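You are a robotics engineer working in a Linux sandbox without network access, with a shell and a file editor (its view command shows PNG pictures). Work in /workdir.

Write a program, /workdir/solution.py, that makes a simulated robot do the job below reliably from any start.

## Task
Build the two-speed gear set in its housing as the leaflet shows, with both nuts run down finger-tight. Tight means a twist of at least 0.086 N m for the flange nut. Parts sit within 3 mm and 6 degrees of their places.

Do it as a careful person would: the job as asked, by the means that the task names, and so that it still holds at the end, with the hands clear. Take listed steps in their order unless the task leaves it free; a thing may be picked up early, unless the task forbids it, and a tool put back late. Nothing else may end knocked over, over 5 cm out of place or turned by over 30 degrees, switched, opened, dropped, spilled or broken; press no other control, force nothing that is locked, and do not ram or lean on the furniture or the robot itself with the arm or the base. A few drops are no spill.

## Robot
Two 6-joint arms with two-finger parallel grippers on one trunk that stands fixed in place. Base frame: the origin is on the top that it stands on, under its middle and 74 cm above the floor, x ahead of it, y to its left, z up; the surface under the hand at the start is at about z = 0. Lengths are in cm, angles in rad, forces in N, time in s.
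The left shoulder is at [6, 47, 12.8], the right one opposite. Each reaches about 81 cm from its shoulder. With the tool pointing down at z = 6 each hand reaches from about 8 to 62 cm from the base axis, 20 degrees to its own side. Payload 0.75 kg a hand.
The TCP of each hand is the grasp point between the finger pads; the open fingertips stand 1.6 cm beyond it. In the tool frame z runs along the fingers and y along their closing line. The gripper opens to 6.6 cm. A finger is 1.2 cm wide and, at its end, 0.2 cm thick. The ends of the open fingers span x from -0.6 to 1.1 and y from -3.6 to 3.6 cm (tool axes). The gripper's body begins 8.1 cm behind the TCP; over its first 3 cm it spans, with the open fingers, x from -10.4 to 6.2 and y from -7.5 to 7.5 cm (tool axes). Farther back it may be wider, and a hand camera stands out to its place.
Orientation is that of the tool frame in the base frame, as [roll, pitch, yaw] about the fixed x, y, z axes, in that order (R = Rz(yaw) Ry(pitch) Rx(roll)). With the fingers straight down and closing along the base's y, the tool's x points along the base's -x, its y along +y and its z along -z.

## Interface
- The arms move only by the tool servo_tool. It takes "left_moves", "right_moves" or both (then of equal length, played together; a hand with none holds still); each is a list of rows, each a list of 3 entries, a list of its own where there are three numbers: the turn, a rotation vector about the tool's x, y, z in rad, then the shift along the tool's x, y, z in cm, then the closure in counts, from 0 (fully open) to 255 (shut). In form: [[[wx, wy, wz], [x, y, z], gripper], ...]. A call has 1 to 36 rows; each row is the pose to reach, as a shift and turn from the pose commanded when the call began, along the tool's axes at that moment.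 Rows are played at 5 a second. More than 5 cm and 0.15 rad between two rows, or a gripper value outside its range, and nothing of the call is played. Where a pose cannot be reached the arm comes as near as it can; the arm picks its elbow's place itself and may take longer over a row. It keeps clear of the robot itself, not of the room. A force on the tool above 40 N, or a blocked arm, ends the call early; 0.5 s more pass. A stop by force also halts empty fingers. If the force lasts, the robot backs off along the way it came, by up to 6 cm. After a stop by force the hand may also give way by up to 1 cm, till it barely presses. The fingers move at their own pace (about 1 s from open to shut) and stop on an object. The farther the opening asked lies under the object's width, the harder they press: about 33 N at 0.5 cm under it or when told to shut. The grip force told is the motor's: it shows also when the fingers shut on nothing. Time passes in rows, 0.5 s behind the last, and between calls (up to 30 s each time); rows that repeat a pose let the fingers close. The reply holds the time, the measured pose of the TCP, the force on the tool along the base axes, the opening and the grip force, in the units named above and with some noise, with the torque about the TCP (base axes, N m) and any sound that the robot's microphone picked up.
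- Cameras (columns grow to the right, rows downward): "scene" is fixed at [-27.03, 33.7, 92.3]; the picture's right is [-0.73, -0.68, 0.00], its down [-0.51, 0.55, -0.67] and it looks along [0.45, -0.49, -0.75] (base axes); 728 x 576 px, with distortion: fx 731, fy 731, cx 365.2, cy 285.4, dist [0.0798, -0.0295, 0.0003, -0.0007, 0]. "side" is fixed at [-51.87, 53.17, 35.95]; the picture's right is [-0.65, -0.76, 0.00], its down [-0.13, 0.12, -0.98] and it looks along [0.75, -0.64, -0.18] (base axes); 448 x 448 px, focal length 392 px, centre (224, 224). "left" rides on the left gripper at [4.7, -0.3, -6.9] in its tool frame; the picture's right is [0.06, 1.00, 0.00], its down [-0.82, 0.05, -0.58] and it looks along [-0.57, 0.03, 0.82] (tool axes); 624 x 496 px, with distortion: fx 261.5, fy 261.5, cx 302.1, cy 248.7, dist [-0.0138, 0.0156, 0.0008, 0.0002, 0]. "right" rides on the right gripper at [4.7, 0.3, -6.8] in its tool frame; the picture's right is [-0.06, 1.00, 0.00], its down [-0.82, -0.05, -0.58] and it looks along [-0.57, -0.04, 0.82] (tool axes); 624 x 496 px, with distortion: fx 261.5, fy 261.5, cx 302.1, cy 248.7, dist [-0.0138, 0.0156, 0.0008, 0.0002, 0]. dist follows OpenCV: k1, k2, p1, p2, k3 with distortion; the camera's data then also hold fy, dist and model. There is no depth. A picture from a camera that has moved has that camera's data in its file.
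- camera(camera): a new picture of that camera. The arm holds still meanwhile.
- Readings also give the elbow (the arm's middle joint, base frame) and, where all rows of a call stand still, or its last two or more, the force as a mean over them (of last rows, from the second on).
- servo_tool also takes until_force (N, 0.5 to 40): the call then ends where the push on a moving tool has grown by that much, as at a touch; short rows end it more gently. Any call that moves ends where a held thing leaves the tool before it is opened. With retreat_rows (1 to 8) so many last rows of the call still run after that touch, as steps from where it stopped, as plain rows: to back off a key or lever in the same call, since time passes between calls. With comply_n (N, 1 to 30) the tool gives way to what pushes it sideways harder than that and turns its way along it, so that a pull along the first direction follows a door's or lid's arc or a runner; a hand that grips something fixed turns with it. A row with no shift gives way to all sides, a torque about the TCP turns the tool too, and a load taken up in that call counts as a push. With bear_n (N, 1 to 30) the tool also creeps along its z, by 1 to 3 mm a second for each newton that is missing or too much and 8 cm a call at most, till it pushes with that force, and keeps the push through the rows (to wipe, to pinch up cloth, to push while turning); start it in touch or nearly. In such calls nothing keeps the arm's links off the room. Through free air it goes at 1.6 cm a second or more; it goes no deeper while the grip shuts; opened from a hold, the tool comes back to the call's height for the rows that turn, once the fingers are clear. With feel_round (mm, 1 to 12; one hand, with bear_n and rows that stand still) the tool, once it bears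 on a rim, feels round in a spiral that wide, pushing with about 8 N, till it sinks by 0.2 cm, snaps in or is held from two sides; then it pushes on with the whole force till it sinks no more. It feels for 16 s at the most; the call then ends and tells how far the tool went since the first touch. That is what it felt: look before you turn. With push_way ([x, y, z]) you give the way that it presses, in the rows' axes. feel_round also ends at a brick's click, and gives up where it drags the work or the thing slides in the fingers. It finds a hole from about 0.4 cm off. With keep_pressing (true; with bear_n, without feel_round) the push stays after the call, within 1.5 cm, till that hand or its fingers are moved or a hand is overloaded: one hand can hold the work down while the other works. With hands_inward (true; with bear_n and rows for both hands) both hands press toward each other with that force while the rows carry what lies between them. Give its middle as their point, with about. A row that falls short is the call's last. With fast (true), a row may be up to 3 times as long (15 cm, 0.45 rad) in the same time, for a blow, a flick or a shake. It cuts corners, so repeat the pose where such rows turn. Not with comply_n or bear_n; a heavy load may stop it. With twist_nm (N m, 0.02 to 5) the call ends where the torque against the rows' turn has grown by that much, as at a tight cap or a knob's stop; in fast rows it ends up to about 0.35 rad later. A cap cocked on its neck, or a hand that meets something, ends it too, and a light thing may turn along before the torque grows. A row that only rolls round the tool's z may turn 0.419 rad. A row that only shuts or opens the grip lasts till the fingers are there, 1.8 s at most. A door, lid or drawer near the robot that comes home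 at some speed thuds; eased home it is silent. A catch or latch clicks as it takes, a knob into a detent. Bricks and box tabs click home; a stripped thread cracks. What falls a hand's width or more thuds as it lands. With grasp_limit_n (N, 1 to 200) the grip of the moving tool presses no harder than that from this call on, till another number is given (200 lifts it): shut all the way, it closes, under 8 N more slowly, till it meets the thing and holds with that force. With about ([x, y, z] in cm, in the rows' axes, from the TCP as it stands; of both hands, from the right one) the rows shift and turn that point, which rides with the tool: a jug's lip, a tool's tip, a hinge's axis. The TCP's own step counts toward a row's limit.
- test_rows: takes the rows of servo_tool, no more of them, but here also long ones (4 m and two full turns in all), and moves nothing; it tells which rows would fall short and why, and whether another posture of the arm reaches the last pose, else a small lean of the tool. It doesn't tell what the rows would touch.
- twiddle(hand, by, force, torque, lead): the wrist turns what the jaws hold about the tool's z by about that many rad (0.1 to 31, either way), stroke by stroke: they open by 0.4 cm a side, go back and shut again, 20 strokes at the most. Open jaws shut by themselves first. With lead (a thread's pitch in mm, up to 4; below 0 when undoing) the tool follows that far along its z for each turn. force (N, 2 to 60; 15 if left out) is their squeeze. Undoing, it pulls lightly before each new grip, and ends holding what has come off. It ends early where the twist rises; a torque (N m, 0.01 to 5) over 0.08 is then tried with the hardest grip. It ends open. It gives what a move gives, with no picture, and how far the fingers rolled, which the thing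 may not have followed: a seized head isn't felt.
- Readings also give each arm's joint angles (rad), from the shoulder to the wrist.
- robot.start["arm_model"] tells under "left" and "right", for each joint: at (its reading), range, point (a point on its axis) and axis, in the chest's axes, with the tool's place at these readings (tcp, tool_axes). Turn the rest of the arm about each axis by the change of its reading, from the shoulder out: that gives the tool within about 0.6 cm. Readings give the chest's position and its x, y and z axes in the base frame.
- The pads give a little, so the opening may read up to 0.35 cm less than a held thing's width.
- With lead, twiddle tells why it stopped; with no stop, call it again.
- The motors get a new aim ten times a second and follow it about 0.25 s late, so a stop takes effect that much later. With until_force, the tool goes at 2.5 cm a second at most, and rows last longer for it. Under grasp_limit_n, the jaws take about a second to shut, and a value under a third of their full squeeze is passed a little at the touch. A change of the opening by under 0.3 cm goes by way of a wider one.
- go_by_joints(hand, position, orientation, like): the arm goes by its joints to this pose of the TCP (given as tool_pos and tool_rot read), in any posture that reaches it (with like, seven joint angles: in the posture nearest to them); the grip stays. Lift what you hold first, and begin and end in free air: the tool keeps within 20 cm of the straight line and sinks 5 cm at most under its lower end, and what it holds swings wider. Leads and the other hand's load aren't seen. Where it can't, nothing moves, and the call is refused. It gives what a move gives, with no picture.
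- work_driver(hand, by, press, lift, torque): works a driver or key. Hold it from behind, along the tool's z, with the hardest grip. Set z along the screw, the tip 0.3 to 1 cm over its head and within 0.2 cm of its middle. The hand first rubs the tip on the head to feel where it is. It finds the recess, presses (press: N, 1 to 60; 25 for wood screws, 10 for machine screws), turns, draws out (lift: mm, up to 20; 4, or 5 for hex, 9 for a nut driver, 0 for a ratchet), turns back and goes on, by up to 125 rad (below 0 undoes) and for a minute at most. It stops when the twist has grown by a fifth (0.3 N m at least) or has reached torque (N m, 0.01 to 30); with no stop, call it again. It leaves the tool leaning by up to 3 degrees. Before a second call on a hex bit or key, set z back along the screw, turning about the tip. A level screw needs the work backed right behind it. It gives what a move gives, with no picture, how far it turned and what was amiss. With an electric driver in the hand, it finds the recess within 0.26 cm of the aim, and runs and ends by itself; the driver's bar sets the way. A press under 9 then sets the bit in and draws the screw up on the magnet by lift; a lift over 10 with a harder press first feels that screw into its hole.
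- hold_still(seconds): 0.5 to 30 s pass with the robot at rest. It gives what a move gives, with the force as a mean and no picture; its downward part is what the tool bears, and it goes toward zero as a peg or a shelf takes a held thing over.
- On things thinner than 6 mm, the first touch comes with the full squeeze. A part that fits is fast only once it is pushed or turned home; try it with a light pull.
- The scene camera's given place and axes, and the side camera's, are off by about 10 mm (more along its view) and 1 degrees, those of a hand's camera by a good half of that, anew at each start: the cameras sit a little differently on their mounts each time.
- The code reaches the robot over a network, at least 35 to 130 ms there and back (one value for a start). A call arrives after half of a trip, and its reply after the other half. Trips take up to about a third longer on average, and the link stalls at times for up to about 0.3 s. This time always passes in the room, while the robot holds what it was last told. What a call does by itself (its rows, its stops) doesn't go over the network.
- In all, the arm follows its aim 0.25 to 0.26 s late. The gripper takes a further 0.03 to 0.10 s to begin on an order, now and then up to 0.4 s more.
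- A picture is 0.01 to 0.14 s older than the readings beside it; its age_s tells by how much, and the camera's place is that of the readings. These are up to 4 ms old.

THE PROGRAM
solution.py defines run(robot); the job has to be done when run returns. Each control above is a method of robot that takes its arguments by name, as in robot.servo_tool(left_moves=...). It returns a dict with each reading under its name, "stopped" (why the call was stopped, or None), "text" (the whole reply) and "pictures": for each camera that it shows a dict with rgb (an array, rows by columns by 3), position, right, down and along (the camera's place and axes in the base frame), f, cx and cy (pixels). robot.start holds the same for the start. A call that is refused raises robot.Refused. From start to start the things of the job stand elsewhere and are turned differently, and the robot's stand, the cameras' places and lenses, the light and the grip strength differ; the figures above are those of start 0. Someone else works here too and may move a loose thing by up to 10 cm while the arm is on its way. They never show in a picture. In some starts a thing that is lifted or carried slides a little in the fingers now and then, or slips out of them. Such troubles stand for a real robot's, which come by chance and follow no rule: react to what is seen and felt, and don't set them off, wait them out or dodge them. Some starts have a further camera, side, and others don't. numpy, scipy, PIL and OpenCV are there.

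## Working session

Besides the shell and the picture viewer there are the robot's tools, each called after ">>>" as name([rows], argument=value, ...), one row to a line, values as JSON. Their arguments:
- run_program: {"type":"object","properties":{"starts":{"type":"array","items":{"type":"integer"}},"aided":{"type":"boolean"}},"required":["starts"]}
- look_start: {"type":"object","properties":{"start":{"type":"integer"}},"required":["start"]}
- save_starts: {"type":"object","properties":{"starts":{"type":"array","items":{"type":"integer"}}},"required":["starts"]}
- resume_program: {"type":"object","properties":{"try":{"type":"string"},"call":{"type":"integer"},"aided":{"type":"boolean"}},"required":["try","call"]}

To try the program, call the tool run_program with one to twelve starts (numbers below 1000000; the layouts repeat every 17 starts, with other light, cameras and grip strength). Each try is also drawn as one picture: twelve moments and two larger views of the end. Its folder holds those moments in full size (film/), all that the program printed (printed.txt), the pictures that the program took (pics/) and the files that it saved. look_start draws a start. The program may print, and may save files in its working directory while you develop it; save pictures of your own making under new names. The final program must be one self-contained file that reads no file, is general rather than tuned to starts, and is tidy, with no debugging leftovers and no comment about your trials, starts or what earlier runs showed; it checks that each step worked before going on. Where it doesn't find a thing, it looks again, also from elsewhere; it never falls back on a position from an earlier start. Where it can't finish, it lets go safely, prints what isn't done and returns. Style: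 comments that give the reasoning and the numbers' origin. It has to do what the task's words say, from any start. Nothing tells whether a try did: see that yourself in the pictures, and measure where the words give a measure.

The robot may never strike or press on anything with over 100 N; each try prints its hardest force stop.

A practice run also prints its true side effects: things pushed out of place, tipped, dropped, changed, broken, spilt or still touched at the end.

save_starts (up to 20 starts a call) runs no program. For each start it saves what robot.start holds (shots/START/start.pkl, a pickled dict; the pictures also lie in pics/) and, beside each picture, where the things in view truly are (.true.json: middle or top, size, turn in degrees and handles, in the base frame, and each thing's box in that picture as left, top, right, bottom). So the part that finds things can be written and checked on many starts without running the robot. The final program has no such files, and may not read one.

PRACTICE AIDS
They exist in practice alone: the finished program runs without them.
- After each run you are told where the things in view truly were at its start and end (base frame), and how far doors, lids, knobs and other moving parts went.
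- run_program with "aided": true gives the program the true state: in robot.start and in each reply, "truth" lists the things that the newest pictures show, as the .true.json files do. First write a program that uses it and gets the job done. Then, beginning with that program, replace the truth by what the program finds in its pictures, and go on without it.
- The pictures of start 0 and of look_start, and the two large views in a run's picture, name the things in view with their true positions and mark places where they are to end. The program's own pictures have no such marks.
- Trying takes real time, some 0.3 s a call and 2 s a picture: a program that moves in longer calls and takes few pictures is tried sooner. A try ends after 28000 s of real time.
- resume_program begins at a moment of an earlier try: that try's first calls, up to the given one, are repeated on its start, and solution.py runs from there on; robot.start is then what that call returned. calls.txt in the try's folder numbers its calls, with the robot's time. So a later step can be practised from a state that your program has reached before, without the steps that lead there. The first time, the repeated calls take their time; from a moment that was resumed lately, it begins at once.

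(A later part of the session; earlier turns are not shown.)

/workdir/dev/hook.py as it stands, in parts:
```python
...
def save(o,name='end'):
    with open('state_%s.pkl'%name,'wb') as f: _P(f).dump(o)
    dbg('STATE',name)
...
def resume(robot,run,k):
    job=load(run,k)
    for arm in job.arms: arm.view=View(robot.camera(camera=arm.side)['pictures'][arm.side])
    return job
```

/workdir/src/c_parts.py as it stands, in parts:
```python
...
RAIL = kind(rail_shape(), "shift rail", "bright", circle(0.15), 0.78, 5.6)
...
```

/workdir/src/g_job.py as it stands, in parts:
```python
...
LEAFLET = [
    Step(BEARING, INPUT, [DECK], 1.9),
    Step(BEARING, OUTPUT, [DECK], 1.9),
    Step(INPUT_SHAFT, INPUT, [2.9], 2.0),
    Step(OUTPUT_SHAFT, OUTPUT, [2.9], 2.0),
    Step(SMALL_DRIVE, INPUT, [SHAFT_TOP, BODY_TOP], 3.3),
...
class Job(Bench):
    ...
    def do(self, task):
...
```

```bash
cd /workdir && cat src/f_bench.py
```

```text
# ---------------------------------------------------------------------------
# The bench: where things are, and how a hand gets about between them
# ---------------------------------------------------------------------------

ON_TABLE = {PLATE: 1, RACK: 1, FORK: 1, LARGE_DRIVE: 1, LARGE_DRIVEN: 1, SMALL_DRIVE: 1,
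            SMALL_DRIVEN: 1, BEARING: 4, SLEEVE: 1, COLLAR: 1, NUT: 2}
# As far as the two hands reach.
TABLE = np.array(list(itertools.product(range(2, 63, 4), range(-54, 55, 4), [1.0])))


def hand_pose(point, heading, pitch=0.0):
    """The tool at a point, its camera looking along heading, its fingers raised by pitch."""
    return shift(*point) @ about(Z, heading) @ about(Y, -pitch) @ DOWN


def ground_tint(view, shape, pose, gap):
    """The colour of the ground just outside a shape."""
    corners = np.vstack([slab.outline for slab in shape.slabs]).astype(np.float32)
    points, ways = along(cv2.convexHull(corners)[:, 0], 60)
    points = np.insert(points + gap * ways[:, ::-1] * [1, -1], 2, 0, 1)
    return view.tint(carry(pose, points[~shape.hides(points, (inv(pose) @ view.pose)[:3, 3])]))


def colour_of(view, shape, pose):
    """A part's colour, judged against the table round it so that the light cancels."""
    light, red, blue = (view.tint(carry(pose, shape.patch), (shape, pose))
                        - ground_tint(view, shape, pose, 1.2))
    if max(red, -blue) > 0.22:
        return "red" if red > -blue else "bronze"
    # Black and grey parts stay bluish even where they glare.
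    return "bright" if light - 3 * blue > -0.35 else "dark"


class Bench:
    def __init__(self, robot):
        self.robot = robot
        self.arms = [Arm(robot, side) for side in SHOULDERS]
        self.housing = Thing(HOUSING, np.eye(4))
        self.posts = [Thing(POST, np.eye(4))] + [Thing(ARM_FOOT, shift(*at[:2]))
                                                 for at in SHOULDERS.values()]
        self.loose, self.built = [], []

    @property
    def things(self):
        return [self.housing] + self.built + self.loose

    # -- getting about --

    def room(self, points, but=None, floor=0.0):
        """The least distance of each set of points from all that rises above floor."""
        nearest = np.full(points.shape[:-2], 5.0)
        for thing in self.things + self.posts:
            reach = norm(points[..., :2] - thing.pose[:2, 3], axis=-1).min()
            if thing is not but and reach < thing.shape.radius + 5:
                local = carry(inv(thing.pose), points)
                for slab in thing.shape.slabs:
                    if thing.pose[2, 3] + slab.high[2] > floor:
                        nearest = np.minimum(nearest, slab.distance(local).min(-1))
        return nearest

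    def travel(self, arm, goal, rest=1):
        """Up, across and down, high enough for the hand and its load to pass everything."""
        for other in self.arms:
            if other is not arm and abs(other.tool[1, 3]) < 40:
                self.fly(other, self.parking(other))
        self.fly(arm, goal, rest)

    def parking(self, arm):
        x, y, _ = SHOULDERS[arm.side]
        return hand_pose((x + 22, 0.92 * y, 18), 0.0)

    def fly(self, arm, goal, rest=0):
        arm.slack = np.eye(4)
        points, pivot = hand_points(max(arm.width, arm.opening)), [0, 0, TIP_Z]
        if arm.held:
            load = [np.insert(slab.outline[::2], 2, 0, 1) for slab in arm.held.shape.slabs]
            points, pivot = np.vstack([points, carry(arm.hold, np.vstack(load))]), arm.hold[:3, 3]
        start = arm.tool
        # Round the camera post, the way leads through the middle of the arm's own side.
        halfway = arm.line(start, goal, 5.0)
        aside = halfway[len(halfway) // 2].copy()
        aside[:2, 3] = 26, SHOULDERS[arm.side][1] / 2
        ways = []
        for stops, height in itertools.product(([start, goal], [start, aside, goal]), range(4, 20, 2)):
            tops = [shift(z=max(height - carry(pose, pivot)[2], 0)) @ pose for pose in stops]
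            tops = [arm.leaned(pose, carry(pose, pivot)) for pose in tops]
            across = [pose for a, b in zip(tops, tops[1:]) for pose in arm.line(a, b, 1.5)]
            ways.append((self.room(carry(np.array(across), points)).min(), tops))
            if ways[-1][0] > 1.4:
                break
        room, tops = max(ways, key=lambda way: way[0])
        dbg("fly", arm.side, goal[:3, 3], "room", room, "z", tops[0][2, 3], len(tops))
        stops = [a for a, b in zip(tops + [goal], [start] + tops) if not np.allclose(a, b)]
        if stops and not arm.move(*stops, rest=rest):
            raise Trouble(f"the {arm.side} arm was stopped on its way")

    def viewpoint(self, arm, point, distance, spin=0.0, lean=0.0, pitch=0.0):
        """A pose from which the point shows beyond the fingertips, 7 degrees off the tool's z."""
        outward = point - SHOULDERS[arm.side]
        pose = (shift(*point) @ about(Z, np.arctan2(outward[1], outward[0])) @ about(Y, -lean)
                @ hand_pose((0, 0, 0), spin, pitch)
                @ shift(0.13 * distance - arm.mount[0, 3], 0, -distance - arm.mount[2, 3]))
        return arm.leaned(pose, point)

    # -- the housing, and the arms' errors measured against it --

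    def spot_housing(self):
        view = View(self.robot.camera(camera="scene")["pictures"]["scene"])
        places = Plan(view, (30, 0), 36, HOUSING.face, 0.25).find(HOUSING, 3)
        fits = [view.fit(HOUSING, pose @ about(Z, yaw), doubt(1, 1, 0.02, 0.05), (6, 4, 3, 2, 1.5))
                for _, pose in places for yaw in (0, PI)]
        best = max(fits, key=lambda fit: fit.share)
        self.housing.pose = shift(*best.pose[:2, 3]) @ about(Z, yaw_of(best.pose))

    def solve(self, arms, housing_doubt=1e-4):
        """Fit the arms' trims, and the housing's place, to all sightings."""
        def housing(v):
            return self.housing.pose @ step([v[0], v[1], 0, 0, 0, v[2] / 50])

        def errors(v):
            trims = zip(arms, v[3:].reshape(len(arms), -1))
            return np.concatenate([arm.misfit(trim, housing(v)) for arm, trim in trims]
                                  + [v[:3] / housing_doubt])

        now = np.concatenate([np.zeros(3)] + [arm.trim for arm in arms])
        best = least_squares(errors, now, method="lm", ftol=1e-4).x
        self.housing.pose = housing(best)
        for arm, trim in zip(arms, best[3:].reshape(len(arms), -1)):
            arm.trim = trim

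    def calibrate(self):
        """Each hand looks at the housing in five postures; the pictures serve the search too."""
        for arm in self.arms:
            arm.move(self.parking(arm))
        self.spot_housing()
        taken = []
        for arm in self.arms:
            for way in (30, 0, 0.5), (25, 1.3, 0.1, 0.3), (23, 2.5, 0.3), (22, 0.3), (25, -1.3, 0.1, 0.3):
                self.travel(arm, self.viewpoint(arm, carry(self.housing.pose, DECK * UP), *way), 2)
                view = arm.look([self.housing])
                taken.append((arm, arm.joints, view))
                spread = arm.spread(self.housing.pose, np.full(6, 0.025)) + doubt(1, 1, 0.01, 0.02)
                view.things = []
                fit = view.hunt(HOUSING, self.housing.pose, spread / (1 + len(arm.sightings)) ** 2, 40, 40)
                if fit.share > 0.7:
                    arm.note(view, fit)
                    self.solve(self.arms, 1.5)
        for arm, joints, view in taken:
            view.pose, view.things = arm.true_tool(joints, arm.trim) @ arm.mount, self.things
            arm.view = view
        for arm in self.arms:
            arm.table_tint = np.nanmedian([ground_tint(view, HOUSING, self.housing.pose, 2.5)
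                                           for own, _, view in taken if own is arm], 0)
        for arm, _, view in taken:
            self.scan(arm, view)

    def sight(self, arm, learn=False):
        """A picture near the housing; the housing in it tells where the hand truly is."""
        view = arm.look(self.things)
        fingers_only = view.free.copy()
        if arm.held:
            for slab in arm.held.shape.slabs:
                corners = [np.insert(slab.outline, 2, z, 1) for z in (slab.low[2], slab.high[2])]
                view.cover(carry(arm.tool @ arm.hold, np.vstack(corners)))
        fit = view.fit(HOUSING, self.housing.pose, arm.spread(self.housing.pose))
        if fit.share < 0.6:
            fit = view.hunt(HOUSING, self.housing.pose, 9 * arm.spread(self.housing.pose), 4, 16)
        view.free = fingers_only
        dbg("  sight", fit.share, fit.count, between(arm.tool, self.housing.pose @ inv(fit.pose) @ arm.tool) * [10, 10, 10, 1e3, 1e3, 1e3])
        if fit.share >= 0.6:
            if learn:
                arm.note(view, fit)
                self.solve([arm])
            view.pose = self.housing.pose @ inv(fit.pose) @ view.pose
            arm.slack = inv(arm.tool) @ view.pose @ inv(arm.mount)
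        return view

    # -- finding parts --

    def missing(self):
        known = [thing.shape for thing in self.things + [arm.held for arm in self.arms] if thing]
        return [shape for shape, count in ON_TABLE.items() if known.count(shape) < count]

    def candidates(self, arm, view, shape, plan):
        """Places in a plan that have the shape's edges and colour, and bare table all round."""
        def looks_right(pose):
            _, red, blue = ground_tint(view, shape, pose, 0.1 + 0.15 * shape.radius) - arm.table_tint
            return (abs(red + blue) < 0.06 and abs(red - blue) < 0.16
                    and colour_of(view, shape, pose) == shape.colour)

        for merit, pose in plan.find(shape, 8 if shape.radius < 3 else 2):
            if merit > 0.25 and norm(view.pose[:3, 3] - pose[:3, 3]) < 45 and looks_right(pose):
                fit = view.fit(shape, pose, doubt(0.5, 0.2, 0.01, 0.2), (4, 3, 2, 1.5))
                whole = len(shape.edges((inv(fit.pose) @ view.pose)[:3, 3])[0])
                least = 0.62 if 1.7 < shape.radius < 3 else 0.72
                if fit.count > 0.6 * whole and fit.share > least and looks_right(fit.pose):
                    yield fit

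    def scan(self, arm, view):
        """Enter the missing things that a picture shows on the table."""
        ray = view.pose[:3, :3] @ [0, -0.35, 1]
        middle, plans = view.pose[:3, 3] - ray * view.pose[2, 3] / ray[2], {}
        for shape in self.missing():
            key = shape.face, 0.125 if shape.radius < 3 else 0.25
            if key not in plans:
                plans[key] = Plan(view, middle, 25, *key)
            for fit in self.candidates(arm, view, shape, plans[key]):
                if shape in self.missing() and self.room(fit.pose[None, :3, 3]) > 0.5:
                    dbg("found", shape.name, fit.pose[:3, 3], fit.share)
                    self.loose.append(Thing(shape, fit.pose))

    def search(self, shapes, near=(28, 0), spread=60):
        """Look over the table, first round the likeliest place, till the shapes are found."""
        likely = np.exp(-norm(TABLE[:, :2] - near, axis=1) / spread)
        lookouts = []
        for arm, x, y, heading in itertools.product(self.arms, (16, 27, 38), (0.3, 0.6, 0.9),
                                                    (0, -1.5, 1.5, 3.1)):
            pose = hand_pose((x, y * SHOULDERS[arm.side][1], 23), heading, 0.25)
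            if arm.margin(pose) > 0 and self.room(carry(pose, hand_points(FULL_OPEN))) > 2:
                arm.view.pose = pose @ arm.mount
                covered = norm(TABLE - arm.view.pose[:3, 3], axis=1) < 42
                for corner in itertools.product((-2, 2), (-2, 2), [0]):
                    covered &= arm.view.shows(TABLE + corner)
                lookouts.append((arm, pose, covered))

        def worth(lookout):
            arm, pose, covered = lookout
            return likely @ covered / (4 + abs(arm.joints_for(pose) - arm.joints).max())

        for _ in range(24):
            if not set(shapes) & set(self.missing()):
                return
            lookouts.sort(key=worth)
            arm, pose, covered = lookouts.pop()
            likely[covered] *= 0.15
            arm.opening = FULL_OPEN
            self.travel(arm, pose)
            self.scan(arm, arm.look(self.things))
        names = [shape.name for shape in self.missing() if shape in shapes]
        if names:
            raise Trouble("not found: " + ", ".join(names))
```

```bash
cd /workdir && cat src/g_job.py; cat dev/hook.py; cat x.py; cat build.py
```

```text
# ---------------------------------------------------------------------------
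# The job
# ---------------------------------------------------------------------------

# at: the axis in the housing; gates: the heights at which the part's foot must find its way
# into or onto something; seat: the height at which its foot ends.
Step = namedtuple("Step", "shape at gates seat")
SHAFT_TOP, BODY_TOP = 10.2, 8.1
LEAFLET = [
    Step(BEARING, INPUT, [DECK], 1.9),
    Step(BEARING, OUTPUT, [DECK], 1.9),
    Step(INPUT_SHAFT, INPUT, [2.9], 2.0),
    Step(OUTPUT_SHAFT, OUTPUT, [2.9], 2.0),
    Step(SMALL_DRIVE, INPUT, [SHAFT_TOP, BODY_TOP], 3.3),
    Step(LARGE_DRIVEN, OUTPUT, [SHAFT_TOP, BODY_TOP, 4.7], 3.3),
    Step(SLEEVE, INPUT, [SHAFT_TOP, BODY_TOP], 4.7),
    Step(COLLAR, OUTPUT, [SHAFT_TOP, BODY_TOP], 4.7),
    Step(FORK, RAIL_AT, [BOSS_TOP], BOSS_TOP),
    Step(RAIL, RAIL_AT, [8.15, BOSS_TOP], 3.7),
    Step(LARGE_DRIVE, INPUT, [SHAFT_TOP, BODY_TOP], 6.7),
    Step(SMALL_DRIVEN, OUTPUT, [SHAFT_TOP, BODY_TOP], 6.7),
    Step(PLATE, (0, 0), [STUD_TOP], PILLAR_TOP),
    Step(BEARING, INPUT, [SHAFT_TOP], 9.38),
    Step(BEARING, OUTPUT, [SHAFT_TOP], 9.38),
    Step(NUT, STUDS[0], [STUD_TOP], 9.78),
    Step(NUT, STUDS[1], [STUD_TOP], 9.78),
]

# grasp: the tool in the part's frame; goal: the part's pose at the end.
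Move = namedtuple("Move", "cost arm thing grasp goal")


def grasps(shape, pitch):
    """The tool in the part's frame, for each heading."""
    height = shape.grip_height + 0.3 * abs(pitch)
    return hand_pose((0, 0, height), shape.headings, pitch) @ shift(-TIP_X, 0, -TIP_Z)


class Job(Bench):
    def strain(self, arm, tools, thing, opening):
        """How ill each tool pose suits the arm; 100 or more where it cannot be."""
        joints = arm.joints_for(tools)
        margin = np.minimum(arm.margin(tools), arm.margin(shift(z=1.5) @ tools))
        cost = 100.0 * (margin < 0) + 3 * np.maximum(0.3 - margin, 0) + 0.04 * joints[:, 5] ** 2
        within = margin >= 0
        if within.any():
            points = carry(tools[within], hand_points(opening))
            room = self.room(points, thing, points[..., 2].min() + 0.3)
            # The leaflet leans back somewhere behind the parts, so the hand may not overhang them.
            behind = max(tools[0, 0, 3] + 3.5, 44) + 0.6 * points[..., 2] - points[..., 0]
            cost[within] += (100 * (room < 0.05) + 0.4 / np.maximum(room, 0.05)
                             + 0.5 * np.maximum(1 - behind.min(1), 0))
        return cost

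    def best_move(self, thing, goal, top, arms=None, any_yaw=False):
        """The arm and the grasp that best suit both the part's place and its goal."""
        shape, moves = thing.shape, []
        count = len(shape.headings)
        turns = np.arange(count) - np.arange(count)[:, None]
        wrong_yaw = 0 if any_yaw else 1000 * (turns * shape.fold % count != 0)
        pitches = [0] if shape is NUT else [0, 0.15, -0.15, 0.3, -0.3, 0.45, -0.45, 0.6]
        for pitch, arm in itertools.product(pitches, arms or self.arms):
            slant = 2 * abs(pitch) + 4 * pitch ** 2
            if any(move.cost < slant + 0.2 for move in moves):
                break
            grips = grasps(shape, pitch)
            pick = self.strain(arm, thing.pose @ grips, thing, min(shape.width + 1.6, FULL_OPEN))
            place = self.strain(arm, goal @ grips, thing, shape.width + 0.5)
            place += 100 * (arm.margin(shift(z=top + 0.5 - goal[2, 3]) @ goal @ grips) < 0)
            cost = pick[:, None] + place + wrong_yaw + slant
            i, j = np.unravel_index(cost.argmin(), cost.shape)
            moves.append(Move(cost[i, j], arm, thing, grips[i],
                              goal @ about(Z, turns[i, j] * 2 * PI / count)))
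        return min(moves, key=lambda move: move.cost)

    def sort_rack(self):
        """Tell which of the rack's three holes holds which shaft, and which the rail."""
        rack = next(thing for thing in self.loose if thing.shape is RACK)
        arm = self.arms[int(rack.pose[1, 3] < 0)]
        heading = wrap(yaw_of(rack.pose), PI)
        point = carry(rack.pose, 4 * UP)
        arm.opening = FULL_OPEN
        self.travel(arm, arm.leaned(hand_pose(point, heading, 0.45) @ shift(-2, 0, -13), point))
        view = arm.look(self.things)
        rack.pose = view.hunt(RACK, rack.pose, doubt(0.5, 0.2, 0.01, 0.03), 3, 16).pose
        holes = [rack.pose @ shift(y=y) for y in (-5, 0, 5)]
        holes.sort(key=lambda hole: view.tint(carry(hole, np.outer(np.linspace(3, 7, 20), UP)))[0])
        holes[1:] = sorted(holes[1:], key=lambda hole: view.fit(
            RAIL, hole @ shift(z=0.4), doubt(0.03, 0.03, 0.01, 0.01)).share - view.fit(
            OUTPUT_SHAFT, hole @ shift(z=0.9), doubt(0.03, 0.03, 0.01, 0.01)).share)
        self.racked = {}
        for shape, hole, foot in zip((INPUT_SHAFT, OUTPUT_SHAFT, RAIL), holes, (0.9, 0.9, 0.4)):
            self.loose.append(Thing(shape, hole @ shift(z=foot)))
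            self.racked[self.loose[-1]] = rack

    def examine(self, arm, thing, reach):
        """Measure a loose part from close by, and tell whether it is still there."""
        view = arm.look(self.things)
        shape = thing.shape
        if thing in self.racked:
            rack = self.racked[thing]
            fit = view.hunt(RACK, rack.pose, doubt(0.2, 0.2, 0.01, 0.01), 8, 10)
            if fit.share > 0.6:
                for other in list(self.racked) + [rack]:
                    other.pose = fit.pose @ inv(rack.pose) @ other.pose
            fits = [view.hunt(shape, thing.pose, doubt(0.1, 0.03, 0.01, 0.001, 0.5), 2, 6)]
        elif reach:
            view.things.remove(thing)
            plan = Plan(view, thing.pose[:3, 3], reach + shape.radius, shape.face, 0.125)
            fits = [fit for fit in self.candidates(arm, view, shape, plan)
                    if self.room(fit.pose[None, :3, 3], thing) > 0.5]
        else:
            fits = [view.hunt(shape, thing.pose, doubt(0.3, 0.08, 0.005, 0.03), 1, 12)]
        dbg("  examine", [(round(float(fit.share), 2), fit.count, between(thing.pose, fit.pose)) for fit in fits])
        if not fits:
            return False
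        fit = min(fits, key=lambda fit: apart(fit.pose, thing.pose))
        if fit.share < 0.45:
            return False
        # Of the poses that look alike, keep the one nearest to the old, for the grasp's sake.
        change = yaw_of(fit.pose) - yaw_of(thing.pose)
        thing.pose = fit.pose @ about(Z, (wrap(change, 2 * PI / shape.fold) if shape.fold else 0) - change)
        return True

    def pick(self, move):
        arm, thing, shape = move.arm, move.thing, move.thing.shape
        planned = thing.pose
        arm.opening = FULL_OPEN
        above = shift(z=4 + 0.5 * shape.radius) @ planned @ move.grasp @ shift(-1)
        self.travel(arm, arm.leaned(above, planned[:3, 3]))
        if not self.examine(arm, thing, 6):
            self.loose.remove(thing)
            raise Trouble(f"the {shape.name} is not where it was seen")
        if apart(thing.pose, planned) > 1.5:
            raise Trouble(f"the {shape.name} has moved")
        arm.opening = min(shape.width + 1.6, FULL_OPEN)
        tool = thing.pose @ move.grasp
        arm.move(shift(z=shape.height - shape.grip_height + 0.8) @ tool, tool, pace=2.5, rest=1)
        if not self.examine(arm, thing, 0):
            raise Trouble(f"the {shape.name} is not between the fingers")
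        for _ in range(3):
            off = between(arm.tool, thing.pose @ move.grasp)
            dbg("  grasp off", off * [10, 10, 10, 1e3, 1e3, 1e3])
            if (abs(off[:3]) < [0.2, 0.25, 0.13]).all():
                break
            arm.move(thing.pose @ move.grasp)
        arm.hold = inv(arm.tool) @ thing.pose
        arm.grip(0)
        dbg("  gripped", arm.width, between(inv(move.grasp), arm.hold) * [10, 10, 10, 1e3, 1e3, 1e3])
        arm.hold[1, 3] -= carry(arm.hold, shape.grip_height * UP)[1]
        self.loose.remove(thing)
        arm.held = thing
        arm.check_hold()
        arm.move(shift(z=2.2) @ arm.tool, pace=0.7)
        arm.check_hold()

    def watch(self, arm, spread, learn=False):
        """Measure the hand against the housing, and the held part against the hand."""
        view = self.sight(arm, learn)
        shape = arm.held.shape
        fit = view.hunt(shape, arm.tool @ arm.hold, doubt(*spread, shape.grip_height), 6, 8)
        dbg("  held", fit.share, fit.count, between(arm.tool @ arm.hold, fit.pose) * [10, 10, 10, 1e3, 1e3, 1e3], arm.width)
        if fit.share > 0.4:
            arm.hold = inv(arm.tool) @ fit.pose

    def bring(self, arm, *poses, **how):
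        """Move the held part through poses; gives how far off the last it ends, in its axes."""
        arm.move(*[pose @ inv(arm.hold) for pose in poses], **how)
        off = between(poses[-1], arm.tool @ arm.hold)
        dbg("  bring", poses[-1][2, 3], off * [10, 10, 10, 1e3, 1e3, 1e3], arm.width)
        return off

    def wiggle(self, arm, pose, sway, twist):
        """Press the held part toward pose while it circles and turns to and fro."""
        phase = np.linspace(0, 6 * PI, 24)
        size = np.sin(phase / 6)
        arm.follow([pose @ shift(sway * r * np.cos(a), sway * r * np.sin(a)) @ about(Z, twist * np.sin(a / 3))
                    @ inv(arm.hold) for a, r in zip(phase, size)], touching=True)
        off = between(pose, arm.tool @ arm.hold)
        dbg("  wiggle", pose[2, 3], off * [10, 10, 10, 1e3, 1e3, 1e3], arm.width)
        return off

    def part(self, shape):
        return next(thing for thing in self.built if thing.shape is shape)

    def goal(self, task):
        """A part's pose in the gear set, turned to suit the hexagon or the teeth that it meets."""
        goal = self.housing.pose @ shift(*task.at, task.seat)
        if task.shape in (SMALL_DRIVE, LARGE_DRIVE):
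            return goal @ about(Z, yaw_of(inv(goal) @ self.part(INPUT_SHAFT).pose))
        if task.shape in (SMALL_DRIVEN, LARGE_DRIVEN):
            teeth = task.shape.fold
            others = SMALL[0] + LARGE[0] - teeth
            return goal @ about(Z, (PI - others * yaw_of(inv(goal) @ self.part(INPUT_SHAFT).pose)) / teeth)
        return goal

    def release(self, move):
        arm, shape, goal = move.arm, move.thing.shape, move.goal
        pose = goal @ about(Z, yaw_of(inv(goal) @ arm.tool @ arm.hold))
        arm.grip(shape.width + 0.7)
        arm.held, move.thing.pose = None, pose
        self.built.append(move.thing)
        arm.move(shift(z=shape.height - shape.grip_height + 1.5) @ arm.tool, pace=1.5, rest=1)
        view = self.sight(arm)
        fit = view.hunt(shape, pose, doubt(0.05, 0.2, 0.02, 0.05), 3, 6)
        dbg("  seated", fit.share, fit.count, between(goal, fit.pose) * [10, 10, 10, 1e3, 1e3, 1e3], np.degrees(yaw_of(fit.pose)))
        dbg("  TRUTH", truth_near(goal, 3, shape.name))
        move.thing.pose = goal @ about(Z, yaw_of(inv(goal) @ fit.pose))
        for thing in self.built[::-1]:
            if thing.shape in (SMALL_DRIVE, LARGE_DRIVE):
                fit = view.fit(thing.shape, thing.pose, doubt(0.03, 0.05, 0.005, 0.1))
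                dbg("  drive", fit.share, fit.count, between(thing.pose, fit.pose) * [10, 10, 10, 1e3, 1e3, 1e3], np.degrees(yaw_of(fit.pose)), truth_near(thing.pose, 3, thing.shape.name))
                if fit.share > 0.45:
                    thing.pose = thing.pose @ about(Z, yaw_of(inv(thing.pose) @ fit.pose))
                    shaft = self.part(INPUT_SHAFT)
                    shaft.pose = shaft.pose @ about(Z, yaw_of(inv(shaft.pose) @ thing.pose))
                break

    def insert(self, move, task):
        arm, shape, goal = move.arm, move.thing.shape, move.goal

        def at(height):
            return shift(z=height - task.seat) @ goal

        top = task.gates[0]
        self.travel(arm, arm.leaned(at(top + 1.5) @ inv(arm.hold), at(top + 1.5)[:3, 3]))
        self.watch(arm, (0.1, 0.1, 0.04, 0.05), learn=True)
        self.bring(arm, at(top + 0.8), at(top + 0.35), pace=1.0, rest=1)
        self.watch(arm, (0.03, 0.03, 0.01, 0.01))
        off = self.bring(arm, at(top + 0.1), at(top - 0.7), pace=0.4, touching=True)
        if off[2] > 0.4:
            off = self.wiggle(arm, at(top - 0.5), 0.2, 0)
        off = self.bring(arm, at(task.seat - 0.3), pace=0.5, touching=True)
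        if off[2] > 0.75:
            off = self.wiggle(arm, at(task.seat - 0.3 + off[2] - 0.5), 0.1, 0.2)
            off = self.bring(arm, at(task.seat - 0.3), pace=0.5, touching=True)
        self.watch(arm, (0.1, 0.05, 0.04, 0.05))
        if off[2] > 0.9:
            dbg("  TRUTH", truth_near(goal, 3, shape.name))
            raise Trouble(f"the {shape.name} does not go in")
        self.release(move)

    def recover(self):
        for arm in self.arms:
            if arm.held and not arm.holds():
                self.loose.append(arm.held)
                arm.grip(min(arm.held.shape.width + 1.6, FULL_OPEN))
                arm.held = None
            elif arm.held:
                raise Trouble("still holding")

    def do(self, task):
        goal = self.goal(task)
        for _ in range(4):
            try:
                self.search([task.shape])
                move = min((self.best_move(thing, goal, task.gates[0], any_yaw=task.shape is INPUT_SHAFT) for thing in self.loose
                            if thing.shape is task.shape), key=lambda move: move.cost)
                dbg("STEP", task.shape.name, move.arm.side, move.cost, "pitch", tilt_of(move.grasp @ DOWN), "place", np.degrees(yaw_of(move.goal @ move.grasp @ DOWN)))
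                self.pick(move)
                self.insert(move, task)
                return
            except Trouble as trouble:
                dbg("TROUBLE", trouble)
                self.recover()
        raise Trouble("gave up")


def run(robot):
    job = Job(robot)
    job.calibrate()
    job.search(ON_TABLE)
    job.sort_rack()
    for k, task in enumerate(LEAFLET[:4]):
        save(job, k)
        job.do(task)
    save(job, 4)
# ---- development hooks (not part of the final file) ----
import pickle as _pk, time as _time, traceback as _tb, sys as _sys, io as _io, os as _os, glob as _glob
np.set_printoptions(precision=2,suppress=True,linewidth=190)
_SH={k:v for k,v in list(globals().items()) if isinstance(v,Shape)}
_CL={k:v for k,v in list(globals().items()) if isinstance(v,type) and v.__module__==Shape.__module__}
_NM={id(v):k for k,v in {**_SH,**_CL}.items()}
class _P(_pk.Pickler):
    def persistent_id(s,o): return 'robot' if isinstance(o,_Log) else 'view' if isinstance(o,View) else _NM.get(id(o))
class _U(_pk.Unpickler):
    def persistent_load(s,k): return _L if k=='robot' else None if k=='view' else globals()[k]
_L=None
def _stack(): 
    f=_sys._getframe(2); o=[]
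    while f and f.f_code.co_name not in('run',):
        if not f.f_code.co_name.startswith(('_','<')): o.append(f.f_code.co_name)
        f=f.f_back
    return o[::-1]
def _rec(kind,**k):
    if _L: _pk.dump(dict(k,kind=kind,call=_L.n,t=_L.t,stack=_stack()),_L.f); _L.f.flush()
def dbg(*a):
    if _L: print('[%d %.0fs]'%(_L.n,_L.t),*[round(float(x),3) if isinstance(x,(float,np.floating)) else x for x in a],file=_L.txt,flush=True)
class _Log:
    def __init__(s,robot):
        s.r=robot; s.start=robot.start; s.Refused=robot.Refused; s.f=open('rec.pkl','wb'); s.txt=open('dbg.txt','w'); s.n=0; s.t=0; s.truth=None; _os.makedirs('im',exist_ok=True)
    def __getattr__(s,n):
        def _f(**k):
            r=getattr(s.r,n)(**k); s.n+=1; s.t=r.get('time_s',s.t); q=dict(r); q['pictures']={}
            if r.get('truth'): s.truth=r['truth']
            for c,p in r.get('pictures',{}).items():
                p['id']='%d_%s'%(s.n,c); cv2.imwrite('im/%s.png'%p['id'],p['rgb'][...,::-1]); q['pictures'][c]=dict(p,rgb=None)
            _rec('call',name=n,args=k,reply=q)
            if n!='camera':
                x=[l for l in r['text'].split('\n') if l.strip() and not l.startswith(('left_','right_','chest','time_s')) and 'joints allow' not in l]
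                if r['stopped'] or x: dbg('   >>',n,x or r['stopped'])
            return r
        return _f
def _wrap(cls,name,after):
    f=getattr(cls,name)
    def _g(s,*a,**k):
        r=f(s,*a,**k); after(s,r,*a,**k); return r
    setattr(cls,name,_g)
def _v(s,r,p,things=()): s.id=p.get('id'); s.covers=[]
_wrap(View,'__init__',_v)
_wrap(View,'cover',lambda s,r,c,margin=4: s.covers.append((carry(inv(s.pose),c),margin)))
def _fit(s,r,shape,pose,spread,reaches=(5,3,2,1.5),expected=None,**k):
    _rec('fit',view=s.id,cam=s.pose,shape=_NM.get(id(shape)),pose=pose,spread=spread,reaches=reaches,expected=expected,fit=tuple(r),things=[(_NM.get(id(t.shape)),t.pose) for t in s.things],covers=list(s.covers))
_wrap(View,'fit',_fit)
def _look(s,v,*a,**k): _rec('look',view=v.id,cam=v.pose,side=s.side,joints=s.joints,tool=s.tool,covers=list(v.covers),width=s.width)
_wrap(Arm,'look',_look)
def _play(s,r,aims,**k): _rec('play',side=s.side,aim=aims[-1],n=len(aims),joints=s.joints,tool=s.tool,ok=r)
_wrap(Arm,'play',_play)
def save(o,name='end'):
    with open('state_%s.pkl'%name,'wb') as f: _P(f).dump(o)
    dbg('STATE',name)
def load(run,name):
    with open(_glob.glob('/workdir/runs/%s*/state_%s.pkl'%(run,name))[0],'rb') as f: return _U(f).load()
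_run=run
def run(robot):
    global _L
    _L=_Log(robot); t=_time.time()
    try: (globals().get('dev_run') or _run)(_L)
    except Exception as e: m=' > '.join('%s:%d'%(f.name,f.lineno) for f in _tb.extract_tb(e.__traceback__))+' '+repr(e); print(m); dbg('EXC',m)
    print('calls',_L.n,'sim',_L.t,'real',round(_time.time()-t),'cpu',round(_time.process_time()))
def truth_near(goal,r=1.5,name=''):
    return ['%s %s z%s tilt%s yaw%s'%(t['name'],t['centre'][:2],t['foot_top_z'],t['tilt'],t['yaw']) for t in (_L.truth or []) if norm(np.array(t['centre'][:2])-goal[:2,3])<r and name in t['name']]
def resume(robot,run,k):
    job=load(run,k)
    for arm in job.arms: arm.view=View(robot.camera(camera=arm.side)['pictures'][arm.side])
    return job
def dev_run(robot):
    job=resume(robot,'012_start15',3)
    t=job.part(INPUT_SHAFT); t.pose=shift(z=-.3)@t.pose@about(Z,np.radians(-7)-yaw_of(t.pose))
    for k in range(3,8):
        job.do(LEAFLET[k]); save(job, k+1)
import sys,glob,re
src=''.join(open(f).read() for f in sorted(glob.glob('/workdir/src/*.py')))
if 'final' in sys.argv:
    src=''.join(l for l in src.splitlines(True) if not re.match(r'\s*(dbg|save)\(',l))
    src=src.rstrip()+'\n'
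else:
    src+='\n'+open('/workdir/dev/hook.py').read()+''.join(open(f).read() for f in sys.argv[1:])
compile(src,'solution.py','exec'); open('/workdir/solution.py','w').write(src)
```

```bash
cd /workdir && cat dev/lib.py dev/show.py lg dev/sub.py dev/calls.py; ls runs; ls v | head -50; cat > x.py <<'E'
def dev_run(robot):
    job=resume(robot,'019_start15',4)
    job.racked={k:v for k,v in job.racked.items() if k.shape is RAIL}
    for k in range(4,8):
        job.do(LEAFLET[k]); save(job, k+1)
E
python build.py x.py; ./lg 019 | tail -30
```

```text
import glob,os,sys,pickle,json,time
for _f in sorted(glob.glob('/workdir/src/*.py')): exec(compile(open(_f).read(),_f,'exec'))
from mont import mont
np.set_printoptions(precision=3,suppress=True,linewidth=190)
NAMES={id(v):k for k,v in list(globals().items()) if isinstance(v,Shape)}
_vi=View.__init__
def _init(s,p,things=()):
    _vi(s,p,things); s.rgb=p['rgb']
View.__init__=_init
def start(s): return pickle.load(open(f'/workdir/shots/{s}/start.pkl','rb'))
def draw(v,items,k=2,crop=None,text=None,gamma=1,mask=True,at=None):
    im=cv2.LUT(np.ascontiguousarray(v.rgb[...,::-1]),(255*(np.arange(256)/255)**gamma).astype('u1'))
    if mask: im[cv2.morphologyEx(v.free,cv2.MORPH_GRADIENT,np.ones((2,2),'u1'))>0]=(255,120,0)
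    im=cv2.resize(im,None,fx=k,fy=k,interpolation=cv2.INTER_CUBIC)
    for (shape,M),col in zip(items,itertools.cycle([(0,255,0),(0,0,255),(255,0,255),(0,255,255)])):
        P,W=v.edges(shape,M)
        for p in v.pixels(carry(M,P)): cv2.circle(im,tuple(np.rint(((p+.5)*k-.5)*16).astype(int)),14,col,-1,cv2.LINE_AA,4)
    if crop:
        s,M=items[0]; c=v.pixels(carry(M,s.points.mean(0)))*k if at is None else np.array(at)*k
        im=cv2.getRectSubPix(im,(crop,crop) if np.isscalar(crop) else crop,tuple(np.clip(np.rint(c),0,[im.shape[1]-2,im.shape[0]-2])+.5))
    if text: cv2.putText(im,text,(3,14),0,.45,(0,0,0),3); cv2.putText(im,text,(3,14),0,.45,(255,255,255),1)
    return im
exec(open('/workdir/dev/hook.py').read()); np.set_printoptions(precision=3,suppress=True,linewidth=190)
class Run:
    def __init__(s,name):
        s.dir=(glob.glob(f'/workdir/runs/{name}') or glob.glob(f'/workdir/runs/{name}*'))[0]; s.name=os.path.basename(s.dir); s.E=[]; f=open(s.dir+'/rec.pkl','rb')
        while True:
            try: s.E.append(pickle.load(f))
            except Exception: break
        s.pics={p['id']:p for e in s.of('call') for p in e['reply']['pictures'].values()}
    def of(s,kind): return [e for e in s.E if e['kind']==kind]
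    def view(s,e):
        v=View(dict(s.pics[e['view']],rgb=cv2.imread(f"{s.dir}/im/{e['view']}.png")[...,::-1]),[Thing(globals()[n],p) for n,p in e.get('things',()) if n]); v.pose=e['cam']
        for c,m in e['covers']: v.cover(carry(v.pose,c),m)
        return v
    def state(s,name='end'):
        with open(f'{s.dir}/state_{name}.pkl','rb') as f: return _U(f).load()
def runs(pat): return [Run(os.path.basename(d)) for d in sorted(glob.glob(f'/workdir/runs/{pat}*')) if os.path.exists(d+'/rec.pkl')]
from truth import layout
TN={'ball bearing':'BEARING','input shaft':'INPUT_SHAFT','output shaft':'OUTPUT_SHAFT','small drive gear':'SMALL_DRIVE','large driven gear':'LARGE_DRIVEN','large drive gear':'LARGE_DRIVE','small driven gear':'SMALL_DRIVEN','grooved shift collar':'COLLAR','spacer sleeve':'SLEEVE','shift fork':'FORK','bearing plate':'PLATE','flange nut':'NUT','shift rail':'RAIL'}
def truepose(t):
    n=TN[t['name']]; M=shift(*t['centre'][:2],t['foot_top_z'][0])@about(Z,np.radians(t['yaw']))
    return n,M@{'FORK':shift(2.3),'PLATE':shift(0,1.15)}.get(n,np.eye(4))
def truelayout(R):
    T=[truepose(t) for t in layout(int(R.name.split('start')[1])%17)]
    return T+[('RACK',shift(*M[:2,3])) for n,M in T if n=='OUTPUT_SHAFT']
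def calviews(R,b):
    for e in R.of('look'):
        a=[a for a in b.arms if a.side==e['side']][0]; tool=a.true_tool(e['joints'],a.trim)
        v=R.view(dict(e,cam=tool@a.mount,covers=[])); v.things=[b.housing]
        for side,backs in itertools.product((-1,1),((0,1.5),(1.5,3),(3,7))): v.cover(carry(tool,finger_corners(e['width'],side,backs)))
        yield v
# show.py run k crop id id ... : the last fits of each picture
import sys; sys.path.insert(0,'/workdir/dev')
exec(open('/workdir/dev/lib.py').read())
R=Run(sys.argv[1]); k=float(sys.argv[2]); crop=eval(sys.argv[3]); ims=[]
for a in sys.argv[4:]:
    raw=a.endswith('r'); a=a.rstrip('r')
    n=[p for p in R.pics if p.startswith(a+'_')][0]
    F=[e for e in R.of('fit') if e['view']==n]; best={}
    for e in F:
        key=(e['shape'],tuple(np.round(e['fit'][0][:2,3]/3)))
        if key not in best or e['fit'][1]>best[key]['fit'][1]: best[key]=e
    im=cv2.imread(f'{R.dir}/im/{n}.png'); im=cv2.LUT(im,(255*(np.arange(256)/255)**float(os.environ.get('G',1))).astype('u1')); im=cv2.resize(im,None,fx=k,fy=k,interpolation=cv2.INTER_CUBIC)
    for e,col in zip([] if raw else best.values(),itertools.cycle([(0,255,0),(255,0,255),(0,255,255),(0,0,255)])):
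        v=R.view(dict(e,covers=e['covers'] if e['shape']=='HOUSING' else e['covers'][:6])); M=e['fit'][0]
        if not e['shape']: continue
        P,W=v.edges(globals()[e['shape']],M)
        for p in v.pixels(carry(M,P)): cv2.circle(im,tuple(np.rint(((p+.5)*k-.5)*16).astype(int)),14,col,-1,cv2.LINE_AA,4)
    if crop:
        x0,y0,x1,y1=(int(c*k) for c in crop); im=im[y0:y1,x0:x1].copy()
    cv2.putText(im,n,(3,14),0,.45,(0,0,0),3); cv2.putText(im,n,(3,14),0,.45,(255,255,255),1); ims.append(im)
mont(ims,min(len(ims),int(os.environ.get('C',2))),'/workdir/v/a.png')
#!/bin/bash
cat /workdir/runs/$1*/dbg.txt | python3 -c "
import sys,re
for l in sys.stdin:
    l=re.sub(r'\[([-\d. e+]+)\]',lambda m:'['+' '.join('%.1f'%float(x) for x in m.group(1).split())+']',l)
    print(re.sub(' +',' ',l.rstrip()).replace('array','')[:${W:-200}])"
def sub(f,a,b):
    f={'a':'src/a_geom.py','b':'src/b_shape.py','c':'src/c_parts.py','d':'src/d_view.py','e':'src/e_arm.py','f':'src/f_bench.py','g':'src/g_job.py'}.get(f,f)
    s=open(f).read(); assert s.count(a)==1,(f,a,s.count(a)); open(f,'w').write(s.replace(a,b))
import sys; sys.path.insert(0,'/workdir/dev')
exec(open('/workdir/dev/lib.py').read())
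R=Run(sys.argv[1]); a,b=int(sys.argv[2]),int(sys.argv[3])
for e in R.of('call'):
    if a<=e['call']<=b and e['name']!='camera':
        r=e['reply']; s='right' if 'right_moves' in e['args'] or e['args'].get('hand')=='right' else 'left'
        print(e['call'],e['t'],e['name'][:5],len(e['args'].get(s+'_moves',())),'/'.join(e['stack'][-5:-2]),r[s+'_tool_pos'],'F',r[s+'_force'],'M',r[s+'_wrist_torque'],'w',r[s+'_grip_width'],r[s+'_grip_force'],(r['stopped'] or '')[:60])
002_start0
003_start1
004_start22
004_start5
005_start6
006_start6
007_start6
008_start5
009_start0
009_start1
010_start12
010_start13
010_start14
010_start2
010_start4
010_start8
011_start15
011_start9
012_start15
013_start15
014_start15
015_start15
016_start15
017_start15
018_start15
019_start15
a.png
b.png
det.pkl
lag.pkl
[37 262s] TROUBLE the small drive gear is not where it was seen
[37 262s] fly left [27.0 14.1 23.0] room 5.0 z 6.784 2
[39 264s] fly left [28.0 43.2 18.0] room 5.0 z 23.263 2
[40 268s] fly right [38.0 -28.2 23.0] room 5.0 z 17.972 2
[42 270s] fly right [28.0 -43.2 18.0] room 5.0 z 22.809 2
[43 272s] fly left [38.0 28.2 23.0] room 5.0 z 17.933 2
[45 274s] fly left [28.0 43.2 18.0] room 5.0 z 22.98 2
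[46 276s] fly right [16.0 -28.2 23.0] room 5.0 z 18.052 2
[48 279s] fly right [28.0 -43.2 18.0] room 5.0 z 22.978 2
[49 282s] fly left [16.0 42.3 23.0] room 3.967 z 18.043 2
[51 284s] found small drive gear [29.5 31.1 -0.1] 0.673
[51 284s] STEP small drive gear left 0.535 pitch 0.0 place -67.0
[51 284s] fly left [30.5 30.5 6.9] room 3.766 z 23.151 2
[53 286s] examine []
[53 286s] TROUBLE the small drive gear is not where it was seen
[53 286s] fly left [27.0 14.1 23.0] room 5.0 z 6.782 2
[55 289s] fly left [28.0 43.2 18.0] room 5.0 z 22.851 2
[56 292s] fly right [38.0 -28.2 23.0] room 5.0 z 18.121 2
[58 294s] fly right [28.0 -43.2 18.0] room 5.0 z 22.975 2
[59 296s] fly left [38.0 28.2 23.0] room 5.0 z 18.035 2
[61 298s] fly left [28.0 43.2 18.0] room 5.0 z 22.734 2
[62 300s] fly right [16.0 -28.2 23.0] room 5.0 z 18.181 2
[64 303s] fly right [28.0 -43.2 18.0] room 5.0 z 23.013 2
[65 306s] fly left [16.0 42.3 23.0] room 3.973 z 18.184 2
[67 308s] found small drive gear [29.5 31.1 -0.1] 0.696
[67 308s] STEP small drive gear left 0.535 pitch 0.0 place -67.0
[67 308s] fly left [30.5 30.5 6.9] room 3.589 z 23.05 2
[69 310s] examine []
[69 310s] TROUBLE the small drive gear is not where it was seen
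[69 310s] EXC run:1491 > dev_run:1504 > do:1418 Trouble('gave up')
```

>>> resume_program(try="019_start15", call=156, aided=true)

```text
start 15: the program ran to its end; ended at 348 s after 74 calls; force stops 0; side effects: none; picture: runs/020_start15/film.png
truly, at the start (base frame, cm): ball bearing middle [26.3, 17.7, 0.5], turned -66.0 degrees; ball bearing middle [25.7, 41.5, 0.5], turned 41.0 degrees; ball bearing middle [49.3, 14.7, 0.5], turned -120.0 degrees; ball bearing middle [21.4, 31.6, 0.5], turned -40.0 degrees; input shaft middle [41.0, 27.5, 5.0], turned -25.0 degrees; output shaft middle [41.0, 22.5, 5.0], turned -12.0 degrees; small drive gear middle [28.7, 31.0, 0.7], turned 87.0 degrees; large driven gear middle [12.4, -18.8, 0.7], turned 32.0 degrees; large drive gear middle [21.6, -20.2, 0.7], turned 57.0 degrees; small driven gear middle [6.3, 14.3, 0.7], turned 126.0 degrees; spacer sleeve middle [15.1, -5.5, 1.0], turned -38.0 degrees; grooved shift collar middle [47.9, -4.2, 1.0], turned -163.0 degrees; shift fork middle [24.0, -30.2, 1.2], turned -77.0 degrees; shift rail middle [41.0, 17.5, 3.8], turned 92.0 degrees; bearing plate middle [41.8, -19.4, 0.5], turned 10.0 degrees; flange nut middle [50.4, 21.8, 0.5], turned 91.0 degrees
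truly, at the end (base frame, cm): ball bearing middle [26.3, 17.7, 0.5], turned -66.0 degrees; ball bearing middle [31.0, 2.0, 2.4], turned 158.0 degrees; ball bearing middle [49.3, 14.7, 0.5], turned -120.0 degrees; ball bearing middle [31.0, -2.0, 2.4], turned -134.0 degrees; input shaft middle [31.0, 2.0, 6.1], turned -7.0 degrees; output shaft middle [31.0, -2.0, 6.1], turned -74.0 degrees; small drive gear middle [31.0, 2.0, 4.2], turned 54.0 degrees; large driven gear middle [31.0, -2.0, 4.2], turned 85.0 degrees; large drive gear middle [21.6, -20.2, 0.7], turned 57.0 degrees; small driven gear middle [6.3, 14.3, 0.7], turned 126.0 degrees; spacer sleeve middle [31.0, 2.0, 5.9], turned -58.0 degrees; grooved shift collar middle [31.1, -2.0, 5.9], turned -128.0 degrees; shift fork middle [24.0, -30.2, 1.2], turned -77.0 degrees; shift rail middle [41.0, 17.5, 3.8], turned 92.0 degrees; bearing plate middle [41.8, -19.4, 0.5], turned 10.0 degrees; flange nut middle [50.4, 21.8, 0.5], turned 91.0 degrees
calls 74 sim 347.6 real 145 cpu 6
```

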